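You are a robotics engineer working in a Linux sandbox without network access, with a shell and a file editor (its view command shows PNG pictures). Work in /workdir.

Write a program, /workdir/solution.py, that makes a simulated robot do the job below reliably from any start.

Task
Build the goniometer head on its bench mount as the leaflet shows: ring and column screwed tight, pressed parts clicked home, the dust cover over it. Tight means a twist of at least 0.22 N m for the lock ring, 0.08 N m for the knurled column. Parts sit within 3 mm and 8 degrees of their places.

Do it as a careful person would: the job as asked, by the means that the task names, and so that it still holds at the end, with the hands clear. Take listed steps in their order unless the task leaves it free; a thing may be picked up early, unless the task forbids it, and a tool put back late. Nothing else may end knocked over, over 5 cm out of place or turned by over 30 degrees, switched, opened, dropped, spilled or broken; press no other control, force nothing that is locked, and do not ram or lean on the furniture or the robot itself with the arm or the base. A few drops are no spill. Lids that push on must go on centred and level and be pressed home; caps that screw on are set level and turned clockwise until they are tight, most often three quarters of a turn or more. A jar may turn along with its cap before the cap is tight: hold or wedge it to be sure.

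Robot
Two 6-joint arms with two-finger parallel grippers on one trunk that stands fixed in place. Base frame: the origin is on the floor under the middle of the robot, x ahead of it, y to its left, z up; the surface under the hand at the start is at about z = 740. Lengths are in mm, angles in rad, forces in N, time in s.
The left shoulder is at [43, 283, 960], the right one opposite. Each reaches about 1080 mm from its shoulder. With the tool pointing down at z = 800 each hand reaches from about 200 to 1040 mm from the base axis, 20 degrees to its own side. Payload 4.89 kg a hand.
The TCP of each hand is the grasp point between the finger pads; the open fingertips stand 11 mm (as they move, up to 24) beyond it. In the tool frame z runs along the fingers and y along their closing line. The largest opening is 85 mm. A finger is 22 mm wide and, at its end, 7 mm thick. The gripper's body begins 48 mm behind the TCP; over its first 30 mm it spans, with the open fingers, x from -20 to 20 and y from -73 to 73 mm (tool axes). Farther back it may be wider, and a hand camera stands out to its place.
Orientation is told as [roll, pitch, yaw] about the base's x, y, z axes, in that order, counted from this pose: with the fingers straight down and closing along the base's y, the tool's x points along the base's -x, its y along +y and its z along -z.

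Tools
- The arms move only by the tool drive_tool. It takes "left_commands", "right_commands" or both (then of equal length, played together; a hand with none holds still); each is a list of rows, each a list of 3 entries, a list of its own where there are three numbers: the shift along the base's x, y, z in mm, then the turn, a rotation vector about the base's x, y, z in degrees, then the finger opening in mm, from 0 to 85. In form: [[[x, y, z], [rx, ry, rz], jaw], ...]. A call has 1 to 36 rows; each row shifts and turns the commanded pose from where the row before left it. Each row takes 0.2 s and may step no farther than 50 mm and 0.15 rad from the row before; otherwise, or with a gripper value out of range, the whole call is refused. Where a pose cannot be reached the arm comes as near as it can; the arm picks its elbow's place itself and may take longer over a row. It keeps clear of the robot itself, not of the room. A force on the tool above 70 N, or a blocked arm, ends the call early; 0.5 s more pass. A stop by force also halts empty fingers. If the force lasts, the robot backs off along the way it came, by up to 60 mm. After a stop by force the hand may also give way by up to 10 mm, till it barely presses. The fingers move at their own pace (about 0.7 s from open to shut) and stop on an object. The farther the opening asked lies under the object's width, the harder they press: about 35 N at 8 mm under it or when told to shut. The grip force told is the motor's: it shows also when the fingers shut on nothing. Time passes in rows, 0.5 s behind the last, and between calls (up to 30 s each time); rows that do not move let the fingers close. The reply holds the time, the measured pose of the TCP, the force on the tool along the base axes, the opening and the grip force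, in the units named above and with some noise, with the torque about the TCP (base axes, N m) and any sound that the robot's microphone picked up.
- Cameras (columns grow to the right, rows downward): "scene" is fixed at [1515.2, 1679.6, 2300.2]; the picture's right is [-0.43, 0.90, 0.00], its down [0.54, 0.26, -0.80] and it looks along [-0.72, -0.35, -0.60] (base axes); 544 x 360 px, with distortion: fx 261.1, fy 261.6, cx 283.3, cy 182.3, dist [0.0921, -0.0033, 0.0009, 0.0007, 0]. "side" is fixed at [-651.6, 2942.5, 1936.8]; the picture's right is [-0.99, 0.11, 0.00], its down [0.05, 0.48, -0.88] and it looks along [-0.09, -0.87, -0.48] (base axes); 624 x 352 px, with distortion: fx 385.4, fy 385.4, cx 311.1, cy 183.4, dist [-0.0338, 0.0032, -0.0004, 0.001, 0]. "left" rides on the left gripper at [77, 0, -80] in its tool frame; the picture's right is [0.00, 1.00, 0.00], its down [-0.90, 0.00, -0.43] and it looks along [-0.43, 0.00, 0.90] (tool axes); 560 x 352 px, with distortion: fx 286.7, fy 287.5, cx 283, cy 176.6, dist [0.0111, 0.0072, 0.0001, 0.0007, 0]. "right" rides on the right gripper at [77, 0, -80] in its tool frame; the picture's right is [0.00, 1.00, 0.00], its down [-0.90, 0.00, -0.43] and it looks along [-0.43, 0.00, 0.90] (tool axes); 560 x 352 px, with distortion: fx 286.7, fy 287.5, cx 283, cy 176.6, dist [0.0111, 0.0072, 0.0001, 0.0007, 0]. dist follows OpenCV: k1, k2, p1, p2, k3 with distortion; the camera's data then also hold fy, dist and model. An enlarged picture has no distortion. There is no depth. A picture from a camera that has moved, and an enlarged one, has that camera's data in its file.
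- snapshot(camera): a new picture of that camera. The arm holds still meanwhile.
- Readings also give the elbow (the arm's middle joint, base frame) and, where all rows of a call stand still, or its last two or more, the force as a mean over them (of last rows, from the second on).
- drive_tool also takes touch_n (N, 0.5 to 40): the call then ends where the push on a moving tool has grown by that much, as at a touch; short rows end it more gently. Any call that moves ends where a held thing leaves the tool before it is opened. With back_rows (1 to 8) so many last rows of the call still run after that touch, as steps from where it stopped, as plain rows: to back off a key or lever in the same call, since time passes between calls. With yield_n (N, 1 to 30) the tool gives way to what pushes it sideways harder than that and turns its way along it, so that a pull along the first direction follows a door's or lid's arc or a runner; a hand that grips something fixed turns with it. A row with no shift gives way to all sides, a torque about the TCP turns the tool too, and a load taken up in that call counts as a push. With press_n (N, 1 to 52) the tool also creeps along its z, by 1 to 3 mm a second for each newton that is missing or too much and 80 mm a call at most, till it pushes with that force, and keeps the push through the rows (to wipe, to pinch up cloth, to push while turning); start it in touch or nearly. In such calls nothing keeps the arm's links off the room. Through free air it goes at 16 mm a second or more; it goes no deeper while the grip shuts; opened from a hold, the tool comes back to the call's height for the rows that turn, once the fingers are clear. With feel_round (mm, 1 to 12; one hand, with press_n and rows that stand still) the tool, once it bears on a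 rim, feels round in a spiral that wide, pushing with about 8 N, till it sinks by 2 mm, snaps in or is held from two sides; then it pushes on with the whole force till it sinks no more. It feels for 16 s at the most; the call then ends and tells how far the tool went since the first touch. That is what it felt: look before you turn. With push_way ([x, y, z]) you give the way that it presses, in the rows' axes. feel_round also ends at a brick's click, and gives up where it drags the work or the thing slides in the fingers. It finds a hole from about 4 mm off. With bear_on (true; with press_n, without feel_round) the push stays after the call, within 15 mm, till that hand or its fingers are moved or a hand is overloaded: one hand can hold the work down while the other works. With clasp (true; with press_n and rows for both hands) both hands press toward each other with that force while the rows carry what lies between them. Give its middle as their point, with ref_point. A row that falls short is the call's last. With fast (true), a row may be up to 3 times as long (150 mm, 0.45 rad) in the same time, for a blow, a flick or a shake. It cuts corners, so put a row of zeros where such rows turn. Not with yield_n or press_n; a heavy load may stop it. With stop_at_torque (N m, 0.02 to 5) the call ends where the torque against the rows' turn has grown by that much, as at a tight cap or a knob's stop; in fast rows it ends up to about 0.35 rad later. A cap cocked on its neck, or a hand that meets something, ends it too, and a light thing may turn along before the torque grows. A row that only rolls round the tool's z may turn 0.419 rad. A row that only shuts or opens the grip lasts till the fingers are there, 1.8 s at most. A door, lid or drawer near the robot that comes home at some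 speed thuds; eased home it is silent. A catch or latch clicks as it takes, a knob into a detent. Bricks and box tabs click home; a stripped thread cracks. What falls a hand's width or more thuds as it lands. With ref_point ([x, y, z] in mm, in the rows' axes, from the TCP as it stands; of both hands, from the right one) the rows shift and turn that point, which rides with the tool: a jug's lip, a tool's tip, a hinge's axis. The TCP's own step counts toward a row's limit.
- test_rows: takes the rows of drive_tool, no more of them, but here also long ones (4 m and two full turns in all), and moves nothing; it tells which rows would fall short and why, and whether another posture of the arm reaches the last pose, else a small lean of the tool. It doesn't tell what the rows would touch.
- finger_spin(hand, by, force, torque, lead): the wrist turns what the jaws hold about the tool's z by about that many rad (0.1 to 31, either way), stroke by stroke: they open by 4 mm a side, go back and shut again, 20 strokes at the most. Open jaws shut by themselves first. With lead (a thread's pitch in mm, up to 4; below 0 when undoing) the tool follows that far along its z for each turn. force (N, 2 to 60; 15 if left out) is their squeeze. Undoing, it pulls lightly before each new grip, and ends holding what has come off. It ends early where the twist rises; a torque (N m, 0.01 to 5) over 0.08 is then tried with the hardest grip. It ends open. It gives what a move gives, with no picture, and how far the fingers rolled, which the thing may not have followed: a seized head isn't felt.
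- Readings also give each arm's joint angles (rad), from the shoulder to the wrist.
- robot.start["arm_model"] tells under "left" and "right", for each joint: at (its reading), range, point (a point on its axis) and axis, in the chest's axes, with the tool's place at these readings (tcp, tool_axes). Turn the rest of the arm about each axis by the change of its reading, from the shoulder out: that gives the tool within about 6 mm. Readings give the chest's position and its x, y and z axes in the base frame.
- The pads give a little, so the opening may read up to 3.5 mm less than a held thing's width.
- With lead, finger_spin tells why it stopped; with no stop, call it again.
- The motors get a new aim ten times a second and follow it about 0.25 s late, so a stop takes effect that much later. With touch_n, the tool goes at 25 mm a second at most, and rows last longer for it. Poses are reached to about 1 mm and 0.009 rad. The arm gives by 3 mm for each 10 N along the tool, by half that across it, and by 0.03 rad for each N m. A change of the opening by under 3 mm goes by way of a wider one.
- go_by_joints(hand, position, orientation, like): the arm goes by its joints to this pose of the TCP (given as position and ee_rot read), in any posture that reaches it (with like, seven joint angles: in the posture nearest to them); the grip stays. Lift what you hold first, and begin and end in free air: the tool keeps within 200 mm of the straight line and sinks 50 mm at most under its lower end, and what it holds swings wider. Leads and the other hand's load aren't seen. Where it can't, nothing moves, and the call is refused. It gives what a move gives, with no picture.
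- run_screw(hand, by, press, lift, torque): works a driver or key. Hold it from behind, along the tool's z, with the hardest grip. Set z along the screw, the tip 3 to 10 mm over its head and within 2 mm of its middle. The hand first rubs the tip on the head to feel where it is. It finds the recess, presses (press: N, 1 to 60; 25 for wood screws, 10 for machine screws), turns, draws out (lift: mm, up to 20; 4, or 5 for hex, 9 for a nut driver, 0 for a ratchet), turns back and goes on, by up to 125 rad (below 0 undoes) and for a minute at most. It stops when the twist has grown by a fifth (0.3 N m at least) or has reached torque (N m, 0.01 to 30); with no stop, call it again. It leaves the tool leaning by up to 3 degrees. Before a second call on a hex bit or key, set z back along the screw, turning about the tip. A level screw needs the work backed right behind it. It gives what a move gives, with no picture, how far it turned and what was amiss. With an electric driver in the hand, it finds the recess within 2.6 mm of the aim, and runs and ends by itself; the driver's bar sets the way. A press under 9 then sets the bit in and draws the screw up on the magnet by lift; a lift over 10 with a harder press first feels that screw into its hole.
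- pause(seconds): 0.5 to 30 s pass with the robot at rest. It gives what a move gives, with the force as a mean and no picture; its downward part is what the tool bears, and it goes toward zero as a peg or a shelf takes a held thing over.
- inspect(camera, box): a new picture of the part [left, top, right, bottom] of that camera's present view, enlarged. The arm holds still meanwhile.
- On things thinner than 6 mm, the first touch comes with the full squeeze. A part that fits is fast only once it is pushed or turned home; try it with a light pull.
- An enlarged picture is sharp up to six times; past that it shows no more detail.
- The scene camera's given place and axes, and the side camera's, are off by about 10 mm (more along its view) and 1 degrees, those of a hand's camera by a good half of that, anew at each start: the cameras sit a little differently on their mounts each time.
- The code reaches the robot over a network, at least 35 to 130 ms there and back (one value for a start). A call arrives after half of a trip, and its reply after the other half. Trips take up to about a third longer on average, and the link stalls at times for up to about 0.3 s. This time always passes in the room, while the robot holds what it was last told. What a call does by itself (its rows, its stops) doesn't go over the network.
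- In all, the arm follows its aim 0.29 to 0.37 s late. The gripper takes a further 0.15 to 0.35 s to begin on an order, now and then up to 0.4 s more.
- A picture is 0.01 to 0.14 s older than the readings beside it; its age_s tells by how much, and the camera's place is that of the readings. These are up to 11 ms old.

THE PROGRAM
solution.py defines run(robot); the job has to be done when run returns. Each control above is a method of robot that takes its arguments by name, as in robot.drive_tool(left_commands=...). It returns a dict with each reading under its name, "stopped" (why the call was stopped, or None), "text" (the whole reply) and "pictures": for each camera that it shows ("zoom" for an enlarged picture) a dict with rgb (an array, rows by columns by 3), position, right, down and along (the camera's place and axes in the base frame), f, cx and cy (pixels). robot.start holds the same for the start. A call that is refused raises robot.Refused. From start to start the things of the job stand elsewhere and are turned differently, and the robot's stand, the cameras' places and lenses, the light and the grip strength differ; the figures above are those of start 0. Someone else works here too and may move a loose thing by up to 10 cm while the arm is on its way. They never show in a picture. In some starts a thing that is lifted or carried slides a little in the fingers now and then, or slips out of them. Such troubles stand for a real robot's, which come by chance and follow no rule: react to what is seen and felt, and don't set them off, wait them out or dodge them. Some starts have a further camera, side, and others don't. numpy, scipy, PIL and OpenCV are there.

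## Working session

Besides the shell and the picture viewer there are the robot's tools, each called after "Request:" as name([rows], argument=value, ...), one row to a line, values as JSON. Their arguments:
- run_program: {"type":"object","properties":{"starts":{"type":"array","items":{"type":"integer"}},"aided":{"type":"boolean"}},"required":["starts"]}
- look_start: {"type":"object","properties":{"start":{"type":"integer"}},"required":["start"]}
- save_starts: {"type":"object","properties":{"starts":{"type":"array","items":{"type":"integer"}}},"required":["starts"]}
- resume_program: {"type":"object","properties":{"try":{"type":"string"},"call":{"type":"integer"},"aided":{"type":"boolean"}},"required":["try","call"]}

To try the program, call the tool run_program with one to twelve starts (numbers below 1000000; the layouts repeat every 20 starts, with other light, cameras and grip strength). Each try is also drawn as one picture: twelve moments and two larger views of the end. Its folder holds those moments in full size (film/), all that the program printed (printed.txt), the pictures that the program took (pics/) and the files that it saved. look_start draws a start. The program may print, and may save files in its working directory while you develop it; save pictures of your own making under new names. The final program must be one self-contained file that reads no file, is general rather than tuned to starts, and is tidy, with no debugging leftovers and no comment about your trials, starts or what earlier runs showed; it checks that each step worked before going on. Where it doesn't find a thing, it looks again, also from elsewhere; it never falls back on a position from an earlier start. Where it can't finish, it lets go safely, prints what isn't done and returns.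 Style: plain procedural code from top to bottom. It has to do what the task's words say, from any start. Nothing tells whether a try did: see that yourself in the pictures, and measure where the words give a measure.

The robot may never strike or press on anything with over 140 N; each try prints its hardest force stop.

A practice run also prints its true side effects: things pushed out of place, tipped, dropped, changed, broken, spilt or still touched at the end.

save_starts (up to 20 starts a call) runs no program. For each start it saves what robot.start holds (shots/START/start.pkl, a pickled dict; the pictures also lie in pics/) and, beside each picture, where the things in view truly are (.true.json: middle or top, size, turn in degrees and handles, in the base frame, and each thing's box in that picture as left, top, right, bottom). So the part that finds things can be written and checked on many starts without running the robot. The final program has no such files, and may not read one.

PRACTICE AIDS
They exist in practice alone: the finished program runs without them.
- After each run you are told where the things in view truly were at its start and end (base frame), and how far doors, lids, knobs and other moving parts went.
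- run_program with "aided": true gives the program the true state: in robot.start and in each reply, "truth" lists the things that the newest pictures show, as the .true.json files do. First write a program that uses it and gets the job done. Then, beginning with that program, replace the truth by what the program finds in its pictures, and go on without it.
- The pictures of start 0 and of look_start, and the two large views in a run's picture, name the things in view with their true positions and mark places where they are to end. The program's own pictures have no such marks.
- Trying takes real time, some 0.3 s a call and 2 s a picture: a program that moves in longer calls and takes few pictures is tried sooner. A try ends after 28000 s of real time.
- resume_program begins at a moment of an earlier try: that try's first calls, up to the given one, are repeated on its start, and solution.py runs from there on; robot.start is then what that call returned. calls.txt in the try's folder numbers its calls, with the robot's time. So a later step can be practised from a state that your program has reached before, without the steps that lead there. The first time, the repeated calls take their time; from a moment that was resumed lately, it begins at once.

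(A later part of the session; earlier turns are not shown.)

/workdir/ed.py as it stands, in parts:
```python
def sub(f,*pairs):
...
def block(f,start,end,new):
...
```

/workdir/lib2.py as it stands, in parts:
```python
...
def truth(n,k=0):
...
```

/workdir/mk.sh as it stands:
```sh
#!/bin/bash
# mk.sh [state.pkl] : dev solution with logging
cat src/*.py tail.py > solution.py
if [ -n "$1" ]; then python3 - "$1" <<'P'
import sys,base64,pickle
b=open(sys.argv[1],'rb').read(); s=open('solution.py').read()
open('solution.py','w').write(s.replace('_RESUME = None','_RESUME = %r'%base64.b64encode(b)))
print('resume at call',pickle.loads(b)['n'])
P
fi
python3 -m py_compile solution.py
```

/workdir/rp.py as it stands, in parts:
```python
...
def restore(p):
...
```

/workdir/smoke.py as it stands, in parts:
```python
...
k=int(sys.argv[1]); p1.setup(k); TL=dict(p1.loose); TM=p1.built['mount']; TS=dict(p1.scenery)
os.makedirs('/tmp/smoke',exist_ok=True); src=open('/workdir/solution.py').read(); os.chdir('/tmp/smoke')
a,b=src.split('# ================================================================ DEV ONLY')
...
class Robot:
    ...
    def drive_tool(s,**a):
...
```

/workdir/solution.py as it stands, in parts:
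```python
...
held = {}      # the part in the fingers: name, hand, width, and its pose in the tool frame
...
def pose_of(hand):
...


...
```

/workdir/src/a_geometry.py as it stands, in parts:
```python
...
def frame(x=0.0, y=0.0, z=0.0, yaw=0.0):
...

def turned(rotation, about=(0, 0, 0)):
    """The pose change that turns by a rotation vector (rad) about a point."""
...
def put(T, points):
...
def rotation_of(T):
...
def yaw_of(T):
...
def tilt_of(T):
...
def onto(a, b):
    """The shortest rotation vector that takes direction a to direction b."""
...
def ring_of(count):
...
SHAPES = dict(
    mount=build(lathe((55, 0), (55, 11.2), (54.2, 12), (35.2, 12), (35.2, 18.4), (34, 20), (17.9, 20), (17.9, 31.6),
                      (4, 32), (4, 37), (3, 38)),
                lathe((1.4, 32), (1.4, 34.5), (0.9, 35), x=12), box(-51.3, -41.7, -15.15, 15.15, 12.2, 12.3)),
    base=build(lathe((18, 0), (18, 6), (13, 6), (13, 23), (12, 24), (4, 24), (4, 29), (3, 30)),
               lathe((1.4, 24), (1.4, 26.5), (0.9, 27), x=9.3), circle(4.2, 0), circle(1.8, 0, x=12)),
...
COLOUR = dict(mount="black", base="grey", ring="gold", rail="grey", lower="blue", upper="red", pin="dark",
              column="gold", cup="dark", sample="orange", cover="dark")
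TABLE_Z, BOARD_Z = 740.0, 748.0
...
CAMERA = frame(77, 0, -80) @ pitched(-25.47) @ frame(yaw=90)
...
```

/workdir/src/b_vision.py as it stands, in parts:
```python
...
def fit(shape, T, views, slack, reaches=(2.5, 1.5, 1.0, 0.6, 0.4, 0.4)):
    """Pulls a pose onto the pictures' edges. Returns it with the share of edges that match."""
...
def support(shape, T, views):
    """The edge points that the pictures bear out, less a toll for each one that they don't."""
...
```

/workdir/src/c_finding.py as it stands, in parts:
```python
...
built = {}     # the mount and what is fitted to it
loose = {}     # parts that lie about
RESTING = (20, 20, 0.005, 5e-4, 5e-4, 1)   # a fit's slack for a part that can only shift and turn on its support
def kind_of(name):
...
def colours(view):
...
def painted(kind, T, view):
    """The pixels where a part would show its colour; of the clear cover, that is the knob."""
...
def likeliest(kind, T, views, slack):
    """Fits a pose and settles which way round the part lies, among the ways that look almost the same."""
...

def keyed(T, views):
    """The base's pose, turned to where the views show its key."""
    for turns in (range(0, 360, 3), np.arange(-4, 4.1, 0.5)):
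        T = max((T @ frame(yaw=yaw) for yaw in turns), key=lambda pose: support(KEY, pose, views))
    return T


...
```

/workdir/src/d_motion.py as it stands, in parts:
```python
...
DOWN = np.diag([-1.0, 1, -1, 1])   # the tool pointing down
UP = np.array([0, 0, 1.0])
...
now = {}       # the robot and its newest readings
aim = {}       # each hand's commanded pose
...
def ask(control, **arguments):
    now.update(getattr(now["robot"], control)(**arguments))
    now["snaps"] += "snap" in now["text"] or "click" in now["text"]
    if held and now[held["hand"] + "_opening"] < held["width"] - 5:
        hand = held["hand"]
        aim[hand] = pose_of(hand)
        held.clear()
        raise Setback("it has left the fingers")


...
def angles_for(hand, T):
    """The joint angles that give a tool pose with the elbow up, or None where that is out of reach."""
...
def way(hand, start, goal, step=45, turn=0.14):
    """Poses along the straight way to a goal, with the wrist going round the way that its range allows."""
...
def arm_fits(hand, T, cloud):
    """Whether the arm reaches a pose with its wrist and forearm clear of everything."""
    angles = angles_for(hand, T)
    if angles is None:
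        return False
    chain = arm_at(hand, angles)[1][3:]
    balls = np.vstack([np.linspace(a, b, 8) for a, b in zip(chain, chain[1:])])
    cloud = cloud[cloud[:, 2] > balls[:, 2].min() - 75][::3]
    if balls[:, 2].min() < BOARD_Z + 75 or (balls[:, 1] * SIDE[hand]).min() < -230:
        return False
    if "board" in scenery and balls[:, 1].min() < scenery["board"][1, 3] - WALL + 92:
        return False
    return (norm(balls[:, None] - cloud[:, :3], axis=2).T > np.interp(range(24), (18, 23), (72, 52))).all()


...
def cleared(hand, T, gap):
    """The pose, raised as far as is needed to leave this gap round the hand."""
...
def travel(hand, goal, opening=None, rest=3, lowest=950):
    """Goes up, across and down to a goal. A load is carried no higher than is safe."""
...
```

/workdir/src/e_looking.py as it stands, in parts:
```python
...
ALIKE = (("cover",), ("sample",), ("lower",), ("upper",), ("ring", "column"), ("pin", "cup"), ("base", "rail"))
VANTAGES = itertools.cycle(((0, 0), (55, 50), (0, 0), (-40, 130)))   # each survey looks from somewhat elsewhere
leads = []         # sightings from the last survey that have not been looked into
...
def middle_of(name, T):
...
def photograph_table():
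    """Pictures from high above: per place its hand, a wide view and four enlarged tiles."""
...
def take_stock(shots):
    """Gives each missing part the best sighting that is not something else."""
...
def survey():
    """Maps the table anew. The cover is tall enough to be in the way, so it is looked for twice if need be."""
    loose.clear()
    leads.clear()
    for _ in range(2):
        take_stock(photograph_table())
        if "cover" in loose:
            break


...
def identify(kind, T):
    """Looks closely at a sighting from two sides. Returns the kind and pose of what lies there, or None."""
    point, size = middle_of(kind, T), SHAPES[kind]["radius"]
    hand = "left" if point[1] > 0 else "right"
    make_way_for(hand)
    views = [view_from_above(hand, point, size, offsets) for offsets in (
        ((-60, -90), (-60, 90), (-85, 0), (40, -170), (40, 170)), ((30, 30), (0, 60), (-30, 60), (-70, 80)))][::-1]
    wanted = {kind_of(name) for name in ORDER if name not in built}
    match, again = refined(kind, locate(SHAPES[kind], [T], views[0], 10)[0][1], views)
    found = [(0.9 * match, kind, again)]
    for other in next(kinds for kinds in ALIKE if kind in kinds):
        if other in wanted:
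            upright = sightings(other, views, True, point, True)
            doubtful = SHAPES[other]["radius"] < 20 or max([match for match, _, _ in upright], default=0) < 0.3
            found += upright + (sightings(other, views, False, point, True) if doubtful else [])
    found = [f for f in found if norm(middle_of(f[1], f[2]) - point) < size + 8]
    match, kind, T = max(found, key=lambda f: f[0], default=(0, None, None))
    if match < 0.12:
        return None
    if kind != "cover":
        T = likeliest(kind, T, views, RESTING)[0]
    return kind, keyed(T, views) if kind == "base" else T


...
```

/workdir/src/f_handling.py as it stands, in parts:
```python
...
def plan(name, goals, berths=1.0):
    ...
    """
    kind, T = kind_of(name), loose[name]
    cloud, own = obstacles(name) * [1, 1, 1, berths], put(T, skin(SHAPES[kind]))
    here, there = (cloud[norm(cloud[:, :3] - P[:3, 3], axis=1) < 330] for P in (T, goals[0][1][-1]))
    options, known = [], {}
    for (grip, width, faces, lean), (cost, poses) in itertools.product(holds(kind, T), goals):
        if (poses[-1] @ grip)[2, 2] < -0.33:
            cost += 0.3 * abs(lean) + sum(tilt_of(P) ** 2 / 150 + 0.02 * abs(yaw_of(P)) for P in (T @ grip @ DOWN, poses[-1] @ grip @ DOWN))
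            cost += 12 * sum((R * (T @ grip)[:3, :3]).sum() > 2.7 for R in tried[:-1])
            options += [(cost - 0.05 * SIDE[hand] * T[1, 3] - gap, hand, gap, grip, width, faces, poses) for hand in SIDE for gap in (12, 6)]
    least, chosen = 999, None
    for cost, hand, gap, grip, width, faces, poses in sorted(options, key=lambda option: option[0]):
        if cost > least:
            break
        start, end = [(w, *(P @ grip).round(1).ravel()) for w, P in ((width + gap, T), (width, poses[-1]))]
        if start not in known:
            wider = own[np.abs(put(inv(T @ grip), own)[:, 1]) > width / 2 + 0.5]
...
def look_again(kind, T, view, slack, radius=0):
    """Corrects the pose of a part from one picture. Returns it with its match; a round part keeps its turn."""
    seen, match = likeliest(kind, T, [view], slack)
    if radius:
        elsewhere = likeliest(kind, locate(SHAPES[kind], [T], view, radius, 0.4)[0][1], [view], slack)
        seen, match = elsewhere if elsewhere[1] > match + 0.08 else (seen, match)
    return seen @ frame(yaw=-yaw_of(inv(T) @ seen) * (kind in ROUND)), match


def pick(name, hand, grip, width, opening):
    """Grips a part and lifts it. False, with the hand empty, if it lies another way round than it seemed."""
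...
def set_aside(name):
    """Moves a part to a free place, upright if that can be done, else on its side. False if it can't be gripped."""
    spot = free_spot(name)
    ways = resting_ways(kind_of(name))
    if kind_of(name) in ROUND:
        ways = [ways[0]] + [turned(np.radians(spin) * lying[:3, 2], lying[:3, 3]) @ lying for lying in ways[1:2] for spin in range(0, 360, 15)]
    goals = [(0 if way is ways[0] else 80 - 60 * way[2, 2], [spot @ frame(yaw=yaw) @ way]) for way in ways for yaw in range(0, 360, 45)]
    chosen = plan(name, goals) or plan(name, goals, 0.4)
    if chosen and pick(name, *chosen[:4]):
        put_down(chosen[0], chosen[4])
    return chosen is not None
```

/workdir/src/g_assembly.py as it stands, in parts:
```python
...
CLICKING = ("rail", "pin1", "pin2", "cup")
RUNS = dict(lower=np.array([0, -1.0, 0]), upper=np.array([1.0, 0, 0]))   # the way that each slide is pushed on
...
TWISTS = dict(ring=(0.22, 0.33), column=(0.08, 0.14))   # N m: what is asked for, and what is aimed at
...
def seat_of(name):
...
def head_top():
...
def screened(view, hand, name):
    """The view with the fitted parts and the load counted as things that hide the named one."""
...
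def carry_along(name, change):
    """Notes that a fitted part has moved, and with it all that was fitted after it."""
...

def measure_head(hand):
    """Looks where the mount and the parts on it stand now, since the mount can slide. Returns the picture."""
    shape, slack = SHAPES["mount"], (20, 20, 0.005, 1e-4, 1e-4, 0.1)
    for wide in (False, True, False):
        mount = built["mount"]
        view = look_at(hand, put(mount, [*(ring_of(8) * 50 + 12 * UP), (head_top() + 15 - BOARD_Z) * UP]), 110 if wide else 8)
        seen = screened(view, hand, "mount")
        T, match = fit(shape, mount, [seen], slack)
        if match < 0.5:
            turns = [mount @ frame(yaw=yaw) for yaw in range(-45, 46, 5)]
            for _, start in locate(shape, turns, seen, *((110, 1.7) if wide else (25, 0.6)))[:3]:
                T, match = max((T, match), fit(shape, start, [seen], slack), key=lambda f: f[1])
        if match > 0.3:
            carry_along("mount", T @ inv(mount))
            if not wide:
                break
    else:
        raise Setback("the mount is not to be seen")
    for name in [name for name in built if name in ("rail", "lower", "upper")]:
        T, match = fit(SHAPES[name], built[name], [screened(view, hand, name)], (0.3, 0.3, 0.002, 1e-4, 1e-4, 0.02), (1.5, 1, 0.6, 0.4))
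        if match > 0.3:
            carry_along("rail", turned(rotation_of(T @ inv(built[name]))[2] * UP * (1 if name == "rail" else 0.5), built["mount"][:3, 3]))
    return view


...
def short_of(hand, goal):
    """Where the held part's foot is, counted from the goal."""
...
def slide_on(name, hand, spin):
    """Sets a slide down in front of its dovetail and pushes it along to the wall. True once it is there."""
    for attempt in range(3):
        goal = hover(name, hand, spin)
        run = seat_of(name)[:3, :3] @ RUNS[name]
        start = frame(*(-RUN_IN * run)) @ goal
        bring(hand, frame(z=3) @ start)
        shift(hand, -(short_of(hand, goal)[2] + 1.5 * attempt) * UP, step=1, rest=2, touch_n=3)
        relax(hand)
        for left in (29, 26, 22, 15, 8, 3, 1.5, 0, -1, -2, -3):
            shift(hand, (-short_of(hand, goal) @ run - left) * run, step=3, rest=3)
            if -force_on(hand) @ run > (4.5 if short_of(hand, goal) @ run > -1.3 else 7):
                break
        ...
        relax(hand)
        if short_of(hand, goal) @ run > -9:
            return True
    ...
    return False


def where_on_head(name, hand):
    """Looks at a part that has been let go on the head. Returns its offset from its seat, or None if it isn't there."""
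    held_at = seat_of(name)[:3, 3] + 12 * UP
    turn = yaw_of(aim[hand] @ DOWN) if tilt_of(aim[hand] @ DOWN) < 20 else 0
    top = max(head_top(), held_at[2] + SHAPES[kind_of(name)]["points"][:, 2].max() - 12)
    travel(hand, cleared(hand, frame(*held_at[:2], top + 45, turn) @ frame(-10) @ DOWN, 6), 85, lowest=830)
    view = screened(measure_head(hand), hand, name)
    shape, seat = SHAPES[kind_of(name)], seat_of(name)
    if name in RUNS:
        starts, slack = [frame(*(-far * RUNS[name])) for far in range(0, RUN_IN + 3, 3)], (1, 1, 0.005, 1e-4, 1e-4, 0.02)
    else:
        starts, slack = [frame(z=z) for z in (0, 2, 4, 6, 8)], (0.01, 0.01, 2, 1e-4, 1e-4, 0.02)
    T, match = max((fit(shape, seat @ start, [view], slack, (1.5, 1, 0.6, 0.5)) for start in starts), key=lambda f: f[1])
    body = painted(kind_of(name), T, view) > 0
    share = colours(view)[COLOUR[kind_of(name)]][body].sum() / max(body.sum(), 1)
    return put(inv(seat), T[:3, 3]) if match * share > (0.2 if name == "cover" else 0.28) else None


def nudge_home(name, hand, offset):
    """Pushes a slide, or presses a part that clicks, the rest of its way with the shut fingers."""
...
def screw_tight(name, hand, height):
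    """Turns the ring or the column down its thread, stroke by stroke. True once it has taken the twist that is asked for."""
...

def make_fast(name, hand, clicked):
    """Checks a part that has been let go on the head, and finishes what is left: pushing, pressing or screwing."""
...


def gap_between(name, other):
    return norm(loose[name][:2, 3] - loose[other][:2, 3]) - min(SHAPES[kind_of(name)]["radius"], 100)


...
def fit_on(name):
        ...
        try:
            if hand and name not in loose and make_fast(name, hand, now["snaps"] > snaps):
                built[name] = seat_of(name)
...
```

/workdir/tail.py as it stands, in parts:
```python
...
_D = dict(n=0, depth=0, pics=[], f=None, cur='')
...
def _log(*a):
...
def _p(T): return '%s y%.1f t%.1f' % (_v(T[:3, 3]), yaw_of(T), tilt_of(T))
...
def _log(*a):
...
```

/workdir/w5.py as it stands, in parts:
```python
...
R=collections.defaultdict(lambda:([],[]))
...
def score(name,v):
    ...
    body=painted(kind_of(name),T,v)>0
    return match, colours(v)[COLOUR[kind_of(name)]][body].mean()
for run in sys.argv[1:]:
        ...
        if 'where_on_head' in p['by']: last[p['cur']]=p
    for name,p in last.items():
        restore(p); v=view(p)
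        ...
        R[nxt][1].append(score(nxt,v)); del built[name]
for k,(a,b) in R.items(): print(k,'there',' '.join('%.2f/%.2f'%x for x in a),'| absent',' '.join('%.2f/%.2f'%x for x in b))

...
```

```bash
cd /workdir && export OMP_NUM_THREADS=1 OPENBLAS_NUM_THREADS=1 && cp -r src src_bak2 && cat > e6.py <<'P'
exec(open('ed.py').read())
sub(D,('''    now["snaps"] += "snap" in now["text"] or "click" in now["text"]
''','''    heard = now["text"].partition("heard:")[2]
    now["snaps"] += heard.count("snap") + heard.count("click") - heard.count("pop")
'''),
('''    angles = angles_for(hand, T)
    if angles is None:
        return False
    chain''','''    angles = angles_for(hand, T)
    if angles is None or T[2, 2] > -0.6 and T[0, 2] > 0.3:   # leaning far back, the hand would meet the forearm
        return False
    chain'''))
sub(E,('''    """Maps the table anew. The cover is tall enough to be in the way, so it is looked for twice if need be."""
    loose.clear()
    leads.clear()
    for _ in range(2):
        take_stock(photograph_table())
        if "cover" in loose:
            break
''','''    """Maps the table anew. The cover is tall enough to be in the way, so it is never left off the map lightly."""
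    cover = loose.get("cover")
    loose.clear()
    leads.clear()
    for _ in range(3):
        take_stock(photograph_table())
        if cover is not None:
            loose.setdefault("cover", cover)
        if "cover" in loose:
            break
'''),
("((0, 0), (55, 50), (0, 0), (-40, 130))","((0, 0), (55, 50), (-40, 130), (0, 0), (55, 50), (20, -70))"),
('''        T = likeliest(kind, T, views, RESTING)[0]
''','''        T = propped(SHAPES[kind], likeliest(kind, T, views, RESTING)[0], views)
'''))
sub(C,('''def keyed(T, views):''','''def propped(shape, T, views):
    """The pose or, where that explains two views far better, one in which the part leans on something."""
    starts = [T] + [frame(z=2) @ turned(0.25 * a, put(T, shape["middle"])) @ T for a in ring_of(4)]
    free = max((fit(shape, start, views, (20, 20, 2, 0.3, 0.3, 1))[0] for start in starts), key=lambda F: support(shape, F, views))
    better = support(shape, T, views) < 0.7 * support(shape, free, views)
    return free if better and norm(onto(T[:3, 2], free[:3, 2])) > 0.07 else T


def keyed(T, views):'''))
sub(F,('''        seen, match = elsewhere if elsewhere[1] > match + 0.08 else (seen, match)
''','''        seen, match = elsewhere if elsewhere[1] > match + 0.08 else (seen, match)
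    sight, moved = middle_of(kind, seen) - view["T"][:3, 3], middle_of(kind, seen) - middle_of(kind, T)
    if norm(rotation_of(inv(T) @ seen)) < 0.3:   # a grazing view tells little about the distance along it
        seen = frame(*(-sight * (sight @ moved) / (sight @ (sight * [1, 1, 4])))) @ seen
'''),
('''            cost += 12 * sum(''','''            cost += 40 * max(0, 0.6 + (T @ grip @ CAMERA)[2, 2])
            cost += 12 * sum('''),
('''    goals = [(0 if way is ways[0] else 80 - 60 * way[2, 2], [spot @ frame(yaw=yaw) @ way]) for way in ways for yaw in range(0, 360, 45)]
''','''    goals = [(0, [spot @ frame(yaw=yaw) @ ways[0]]) for yaw in range(0, 360, 45)]
    goals += [(80 - 60 * lying[2, 2] + 0.2 * abs(yaw), [spot @ frame(yaw=yaw) @ lying]) for lying in ways[1:] for yaw in range(-90, 91, 45)]
'''),
('upright if that can be done, else on its side. False','upright if that can be done, else with its top away from the robot.\n\n    False'),
("if it can't be gripped.\"\"\"\n    spot","if it can't be gripped.\n    \"\"\"\n    spot"))
sub(G,('def measure_head(hand):','def measure_head(hand, top):'),
('(head_top() + 15 - BOARD_Z) * UP','(top + 15 - BOARD_Z) * UP'),
('''            carry_along("rail", turned(rotation_of(T @ inv(built[name]))[2] * UP * (1 if name == "rail" else 0.5), built["mount"][:3, 3]))
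''','''            turn, aside = rotation_of(T @ inv(built[name]))[2], (T - built[name])[:2, 3]
            carry_along("rail", turned(turn * UP * (1 if name == "rail" else 0.5), built["mount"][:3, 3]))
'''),
('''    measure_head(hand)
    return seat_of''','''    measure_head(hand, head_top())
    return seat_of'''),
('screened(measure_head(hand), hand, name)','screened(measure_head(hand, top), hand, name)'),
('(0.01, 0.01, 2, 1e-4, 1e-4, 0.02)','(0.1, 0.1, 2, 1e-4, 1e-4, 0.02)'),
('''    return put(inv(seat), T[:3, 3]) if match * share > (0.2 if name == "cover" else 0.28) else None
''','''    return put(inv(seat), T[:3, 3]) if share > 0.55 and match > (0.38 if COLOUR[kind] == "grey" else 0.1) else None
'''),
("if short_of(hand, goal) @ run > -9:","if short_of(hand, goal) @ run > -22:"),
('pushes it along to the wall. True once it is there.','pushes it along towards the wall. True once the dovetail holds it.'),
)
sub(G,('''            turn, aside = rotation_of(T @ inv(built[name]))[2], (T - built[name])[:2, 3]
''','''            turn = rotation_of(T @ inv(built[name]))[2]
'''))
block(G,'def where_on_head','    if name in RUNS:\n        starts','''def where_on_head(name, hand):
    """Looks at a part that has been let go on the head. Returns its offset from its seat, or None if it isn't there."""
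    kind, (x, y, z) = kind_of(name), seat_of(name)[:3, 3]
    turn = yaw_of(aim[hand] @ DOWN) if tilt_of(aim[hand] @ DOWN) < 20 else 0
    top = max(head_top(), z + SHAPES[kind]["points"][:, 2].max())
    travel(hand, cleared(hand, frame(x, y, top + 45, turn) @ frame(-10) @ DOWN, 6), 85, lowest=830)
    view = screened(measure_head(hand, top), hand, name)
    shape, seat = SHAPES[kind], seat_of(name)
''')
sub(G,('''    body = painted(kind_of(name), T, view) > 0
    share = colours(view)[COLOUR[kind_of(name)]][body]''','''    body = painted(kind, T, view) > 0
    share = colours(view)[COLOUR[kind]][body]'''))
block(G,'def make_fast','def gap_between','''def make_fast(name, hand, snaps):
    """Checks a part that has been let go on the head, and finishes what is left: pushing, pressing or screwing."""
    tight = False
    for attempt in range(4):
        offset = where_on_head(name, hand)
        if offset is None:
            return False
        if name in TWISTS:
            if tight and offset[2] < 2.5:
                return True
            tight = screw_tight(name, hand, offset[2])
        elif name in RUNS:
            if -offset @ RUNS[name] < 0.9 + 0.4 * attempt:
                return True
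            nudge_home(name, hand, offset)
        elif name in CLICKING:
            if now["snaps"] > snaps or attempt > 1 and offset[2] < 1.5:
                return True
            nudge_home(name, hand, offset)
        elif offset[2] < (5 if name == "cover" else 3):
            return True
    return False


''')
sub(G,('make_fast(name, hand, now["snaps"] > snaps)','make_fast(name, hand, snaps)'))
P
cat ed.py; python3 e6.py && sed -n '/^def where_on_head/,/^def nudge/p' src/g_assembly.py
```

```text
def sub(f,*pairs):
    s=open(f).read()
    for a,b in pairs:
        assert s.count(a)==1,(f,a,s.count(a)); s=s.replace(a,b)
    open(f,'w').write(s)
def block(f,start,end,new):
    s=open(f).read(); a=s.index(start); b=s.index(end,a) if end else len(s)
    open(f,'w').write(s[:a]+new+s[b:])
A,B,C,D,E,F,G=['/workdir/src/%s.py'%n for n in 'a_geometry b_vision c_finding d_motion e_looking f_handling g_assembly'.split()]
def where_on_head(name, hand):
    """Looks at a part that has been let go on the head. Returns its offset from its seat, or None if it isn't there."""
    kind, (x, y, z) = kind_of(name), seat_of(name)[:3, 3]
    turn = yaw_of(aim[hand] @ DOWN) if tilt_of(aim[hand] @ DOWN) < 20 else 0
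    top = max(head_top(), z + SHAPES[kind]["points"][:, 2].max())
    travel(hand, cleared(hand, frame(x, y, top + 45, turn) @ frame(-10) @ DOWN, 6), 85, lowest=830)
    view = screened(measure_head(hand, top), hand, name)
    shape, seat = SHAPES[kind], seat_of(name)
    if name in RUNS:
        starts, slack = [frame(*(-far * RUNS[name])) for far in range(0, RUN_IN + 3, 3)], (1, 1, 0.005, 1e-4, 1e-4, 0.02)
    else:
        starts, slack = [frame(z=z) for z in (0, 2, 4, 6, 8)], (0.1, 0.1, 2, 1e-4, 1e-4, 0.02)
    T, match = max((fit(shape, seat @ start, [view], slack, (1.5, 1, 0.6, 0.5)) for start in starts), key=lambda f: f[1])
    body = painted(kind, T, view) > 0
    share = colours(view)[COLOUR[kind]][body].sum() / max(body.sum(), 1)
    return put(inv(seat), T[:3, 3]) if share > 0.55 and match > (0.38 if COLOUR[kind] == "grey" else 0.1) else None


def nudge_home(name, hand, offset):
```

```bash
cd /workdir && export OMP_NUM_THREADS=1 OPENBLAS_NUM_THREADS=1 && python3 - <<'P'
s=open('w5.py').read()
s=s.replace("(0.01, 0.01, 2,","(0.1, 0.1, 2,").replace("[body].mean()","[body].sum()/max(body.sum(),1), put(inv(seat),T[:3,3])[2]").replace("'%.2f/%.2f'%x for x in a","'%.2f/%.2f/%.1f'%x for x in a").replace("'%.2f/%.2f'%x for x in b","'%.2f/%.2f'%x[:2] for x in b")
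s=s.replace("    for name,p in last.items():","    restore(last['base']); R['base'][1].extend(score('base',view(p,last['base']['seating'])) for p in P[20:32] if p['hand']==last['base']['hand'] and p['tool'][2,3]<900 and 0 or 0)\n    c=[p for p in P[20:32] if p['hand']==last['base']['hand']][3]; built['mount']=[p for p in P[32:]][0]['state']['built']['mount']; R['base'][1].append(score('base',view(c,last['base']['seating'])))\n    for name,p in last.items():")
open('w5.py','w').write(s)
P
python3 w5.py $(cd runs; ls -d 017*)
```

```text
base there 0.75/0.93/-0.1 0.79/0.88/0.2 0.73/0.96/0.1 0.75/0.95/0.2 0.67/0.84/0.4 0.76/0.95/0.3 0.73/0.93/0.7 0.83/0.93/0.2 | absent 0.25/1.00 0.28/0.81 0.27/0.98 0.22/0.94 0.24/0.98 0.25/1.00 0.30/0.74 0.30/0.73
ring there 0.76/0.67/0.1 0.71/0.70/0.2 0.73/0.70/-0.3 0.75/0.72/0.4 0.70/0.72/0.2 0.79/0.68/0.7 0.75/0.70/0.8 0.76/0.72/0.5 | absent 0.27/0.00 0.22/0.00 0.25/0.00 0.23/0.00 0.26/0.00 0.29/0.00 0.27/0.00 0.24/0.00
rail there 0.71/0.97/0.8 0.71/0.97/0.6 0.67/0.83/-0.5 0.70/0.97/0.5 0.73/0.90/-0.1 0.76/0.97/0.4 0.81/0.97/0.0 0.72/0.97/0.1 | absent 0.18/0.41 0.19/0.38 0.18/0.40 0.18/0.38 0.14/0.40 0.19/0.36 0.20/0.37 0.18/0.34
lower there 0.75/0.94/-0.0 0.74/0.97/0.0 0.73/0.93/0.0 0.76/0.93/0.0 0.72/0.92/0.0 0.76/0.98/0.0 0.75/0.97/0.0 0.77/0.97/0.0 | absent 0.29/0.00 0.27/0.00 0.14/0.00 0.25/0.00 0.46/0.00 0.28/0.00 0.36/0.00 0.26/0.00
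pin1 there 0.81/0.92/0.9 0.80/0.97/0.3 0.64/0.92/-0.2 0.84/0.97/1.0 0.80/0.94/0.6 0.69/0.95/0.0 0.85/0.96/1.3 0.87/0.96/0.8 | absent 0.00/0.00 0.16/0.16 0.00/0.00 0.00/0.00 0.00/0.00 0.15/0.15 0.13/0.18 0.12/0.17
upper there 0.82/0.91/-0.0 0.87/0.88/-0.0 0.76/0.91/-0.0 0.79/0.93/-0.0 0.83/0.87/-0.0 0.82/0.92/-0.0 0.88/0.87/-0.0 0.83/0.92/-0.0 | absent 0.40/0.00 0.32/0.00 0.47/0.00 0.32/0.00 0.27/0.00 0.52/0.00 0.41/0.00 0.28/0.00
pin2 there 0.95/0.91/0.4 0.90/0.90/1.5 0.92/0.91/0.9 0.91/0.90/1.2 0.91/0.91/0.9 0.96/0.88/0.9 0.84/0.87/0.8 0.94/0.87/0.5 | absent 0.12/0.06 0.11/0.00 0.16/0.01 0.11/0.00 0.11/0.00 0.19/0.15 0.12/0.00 0.11/0.00
column there 0.73/0.78/1.5 0.82/0.79/0.7 0.73/0.80/0.3 0.79/0.81/0.1 0.70/0.80/0.2 0.73/0.75/0.7 0.81/0.80/1.0 0.79/0.79/0.4 | absent 0.13/0.00 0.14/0.00 0.12/0.00 0.10/0.00 0.10/0.00 0.10/0.00 0.13/0.00 0.14/0.00
cup there 0.60/0.94/0.7 0.53/0.91/1.2 0.59/0.94/-0.1 0.59/0.93/0.2 0.64/0.93/0.0 0.72/0.95/-0.9 0.62/0.93/-0.5 0.70/0.93/-1.1 | absent 0.31/0.01 0.25/0.01 0.21/0.00 0.25/0.00 0.18/0.00 0.19/0.00 0.22/0.01 0.29/0.00
sample there 0.71/0.80/-0.8 0.60/0.83/-0.6 0.70/0.83/-0.3 0.47/0.83/-1.0 0.60/0.84/-1.3 0.56/0.83/-1.4 0.60/0.84/-0.5 0.58/0.85/-0.9 | absent 0.25/0.00 0.28/0.00 0.19/0.00 0.28/0.00 0.24/0.00 0.21/0.00 0.22/0.00 0.21/0.00
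cover there 0.52/0.99/1.3 0.83/0.99/0.5 0.75/0.99/0.5 0.74/0.99/0.7 0.42/0.99/-0.3 0.83/0.99/0.6 | absent 0.09/0.00 0.08/0.00 0.13/0.00 0.09/0.00 0.08/0.00 0.09/0.00 0.10/0.00 0.11/0.00
```

```bash
cd /workdir && export OMP_NUM_THREADS=1 OPENBLAS_NUM_THREADS=1 && python3 - <<'P'
exec(open('ed.py').read())
sub(G,('share > 0.55 and match > (0.38 if','share > 0.35 and match > (0.45 if'))
P
cat > mkf.py <<'P'
# appends fault injection to the dev build: mkf.py "4:base,upper" "5:ring,jam_lower" ...
import sys,lay
T={}
for a in sys.argv[1:]:
    k,f=a.split(':'); T[int(k)]=([t['centre'][:2] for t in lay.truth(int(k)) if 'board' not in t['name'] and 'mount' not in t['name']],f.split(','))
open('solution.py','a').write('''
_TABLE = %r
_FAULTS = None
_ask2 = ask
def ask(control, **a):
    global _FAULTS
    if _FAULTS is None:
        seen = [t['centre'][:2] for t in now['robot'].start.get('truth') or []]
        k = max(_TABLE, key=lambda k: sum(any(norm(np.subtract(c, s)) < 3 for s in seen) for c in _TABLE[k][0]))
        _FAULTS = list(_TABLE[k][1]); _D['rng'] = np.random.default_rng(int(abs(now['left_position'][0] * 10))); _log('FAULTS', k, _FAULTS)
    callers = [f.name for f in _tb.extract_stack()]
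    if held and control == 'drive_tool' and held['name'] in _FAULTS and 'hover' in callers and 'travel' in callers:
        key = held['hand'] + '_commands'; rows = a[key]; _FAULTS.remove(held['name'])
        k = max(1, int(len(rows) * _D['rng'].uniform(0.3, 0.8))); still = [[0, 0, 0], [0, 0, 0]]
        _ask2(control, **{key: rows[:k]})
        _log('DROP', held['name'], _p(pose_of(held['hand']) @ held['pose']))
        now['robot'].drive_tool(**{key: [still + [held['width'] + 10]]})
        return _ask2(control, **{key: [still + [0]]})
    return _ask2(control, **a)
_shift = shift
def shift(hand, by, *a, **k):
    if held and 'jam_' + held['name'] in _FAULTS and _tb.extract_stack(limit=2)[0].name == 'slide_on' and abs(by[2]) < 0.1:
        if put(inv(seat_of(held['name'])), (pose_of(hand) @ held['pose'])[:3, 3]) @ RUNS[held['name']] > -21: return True
    return _shift(hand, by, *a, **k)
''' % T)
P
sed -i 's/^_LIMIT = .*/_LIMIT = 2100/' tail.py; ./mk.sh; (time python3 smoke.py 19) 2>&1 | tail -4;  python3 w9.py; python3 mkf.py 4:base,upper,sample 5:ring,pin2,cover 8:rail,column,jam_lower 10:lower,cup,jam_upper 11:pin1,sample,jam_lower 12:base,lower,cover 13:rail,upper,cup 15:ring,column,jam_upper; python3 smoke.py 13 2>&1 | tail -3; grep -c . /tmp/smoke/log.txt; grep "FAULTS\|DROP" /tmp/smoke/log.txt
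```

```text
real	0m5.911s
user	0m5.575s
sys	0m0.345s
100 cup [833.  -2. 749.] [ 1. -0.  0.] ['aside [573. 240.] t90 7s', 'FIT l w18+12 tip[-2, 1, 3] y0/-4 lean60/29']
114 column [ 777. -217.  751.] [1. 0. 0.] ['aside [525. 160.] t90 6s', 'FIT l w21+12 tip[2, 0, 14] y0/3 lean45/45']
106 pin1 [ 480. -227.  746.] [ 1. -0.  0.] ['FIT r w12+12 tip[-3, 0, 14] y0/-78 lean44/45']
106 pin2 [775. -82. 746.] [ 1. -0.  0.] ['aside [522. 220.] t89 4s', 'FIT l w12+12 tip[-3, 0, 18] y0/-3 lean44/45']
107 cup [731. -26. 749.] [ 1. -0.  0.] ['aside [473. 240.] t90 5s', 'FIT l w18+12 tip[-2, 1, 3] y0/-4 lean60/29']
109 pin1 [614. 115. 748.] [0. 0. 1.] ['FIT l w12+12 tip[2, 2, 19] y6/-75']
109 pin2 [ 558. -308.  746.] [ 1. -0.  0.] ['aside [ 502. -220.] t89 3s', 'FIT r w12+12 tip[-5, 0, 17] y0/-3 lean59/29']
116 pin1 [ 471. -105.  746.] [ 1. -0.  0.] ['FIT r w12+12 tip[-3, 0, 15] y0/-78 lean44/45']
116 pin2 [ 480. -306.  746.] [ 1. -0.  0.] ['aside [522. 220.] t89 5s', 'FIT l w12+12 tip[-3, 0, 18] y0/-3 lean44/45']
                     ~~~~~^^^^^^^^^^^^
TypeError: <lambda>() takes 2 positional arguments but 3 were given

118
 FAULTS 4 ['base', 'upper', 'sample']
  DROP base [678.1 51.5 801.9] y-70.7 t0.0
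```

```bash
cd /workdir; grep -n "measure_head" tail.py src/*.py; wc -l src/*.py; cat mk.sh; cat mkf.py
```

```text
tail.py:83:_wrap('measure_head', after=lambda r, h: ' | '.join('%s %s %s' % (n, _p(built[n]), _err(n, built[n])) for n in dict.fromkeys(['mount', list(built)[-1]])))
tail.py:93:            if any(c.name in ('pick', 'measure_head', 'where_on_head', 'has_slid', 'look_again') for c in caller[-2:-1]) or caller[-2].name.startswith('<') and caller[0].name in ('pick', 'where_on_head', 'has_slid', 'look_again'):
src/g_assembly.py:51:def measure_head(hand, top):
src/g_assembly.py:86:    measure_head(hand, head_top())
src/g_assembly.py:182:    view = screened(measure_head(hand, top), hand, name)
  195 src/a_geometry.py
  199 src/b_vision.py
  281 src/c_finding.py
  235 src/d_motion.py
  189 src/e_looking.py
  230 src/f_handling.py
  358 src/g_assembly.py
 1687 total
#!/bin/bash
# mk.sh [state.pkl] : dev solution with logging
cat src/*.py tail.py > solution.py
if [ -n "$1" ]; then python3 - "$1" <<'P'
import sys,base64,pickle
b=open(sys.argv[1],'rb').read(); s=open('solution.py').read()
open('solution.py','w').write(s.replace('_RESUME = None','_RESUME = %r'%base64.b64encode(b)))
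print('resume at call',pickle.loads(b)['n'])
P
fi
python3 -m py_compile solution.py
# appends fault injection to the dev build: mkf.py "4:base,upper" "5:ring,jam_lower" ...
import sys,lay
T={}
for a in sys.argv[1:]:
    k,f=a.split(':'); T[int(k)]=([t['centre'][:2] for t in lay.truth(int(k)) if 'board' not in t['name'] and 'mount' not in t['name']],f.split(','))
open('solution.py','a').write('''
_TABLE = %r
_FAULTS = None
_ask2 = ask
def ask(control, **a):
    global _FAULTS
    if _FAULTS is None:
        seen = [t['centre'][:2] for t in now['robot'].start.get('truth') or []]
        k = max(_TABLE, key=lambda k: sum(any(norm(np.subtract(c, s)) < 3 for s in seen) for c in _TABLE[k][0]))
        _FAULTS = list(_TABLE[k][1]); _D['rng'] = np.random.default_rng(int(abs(now['left_position'][0] * 10))); _log('FAULTS', k, _FAULTS)
    callers = [f.name for f in _tb.extract_stack()]
    if held and control == 'drive_tool' and held['name'] in _FAULTS and 'hover' in callers and 'travel' in callers:
        key = held['hand'] + '_commands'; rows = a[key]; _FAULTS.remove(held['name'])
        k = max(1, int(len(rows) * _D['rng'].uniform(0.3, 0.8))); still = [[0, 0, 0], [0, 0, 0]]
        _ask2(control, **{key: rows[:k]})
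        _log('DROP', held['name'], _p(pose_of(held['hand']) @ held['pose']))
        now['robot'].drive_tool(**{key: [still + [held['width'] + 10]]})
        return _ask2(control, **{key: [still + [0]]})
    return _ask2(control, **a)
_shift = shift
def shift(hand, by, *a, **k):
    if held and 'jam_' + held['name'] in _FAULTS and _tb.extract_stack(limit=2)[0].name == 'slide_on' and abs(by[2]) < 0.1:
        if put(inv(seat_of(held['name'])), (pose_of(hand) @ held['pose'])[:3, 3]) @ RUNS[held['name']] > -21: return True
    return _shift(hand, by, *a, **k)
''' % T)
```

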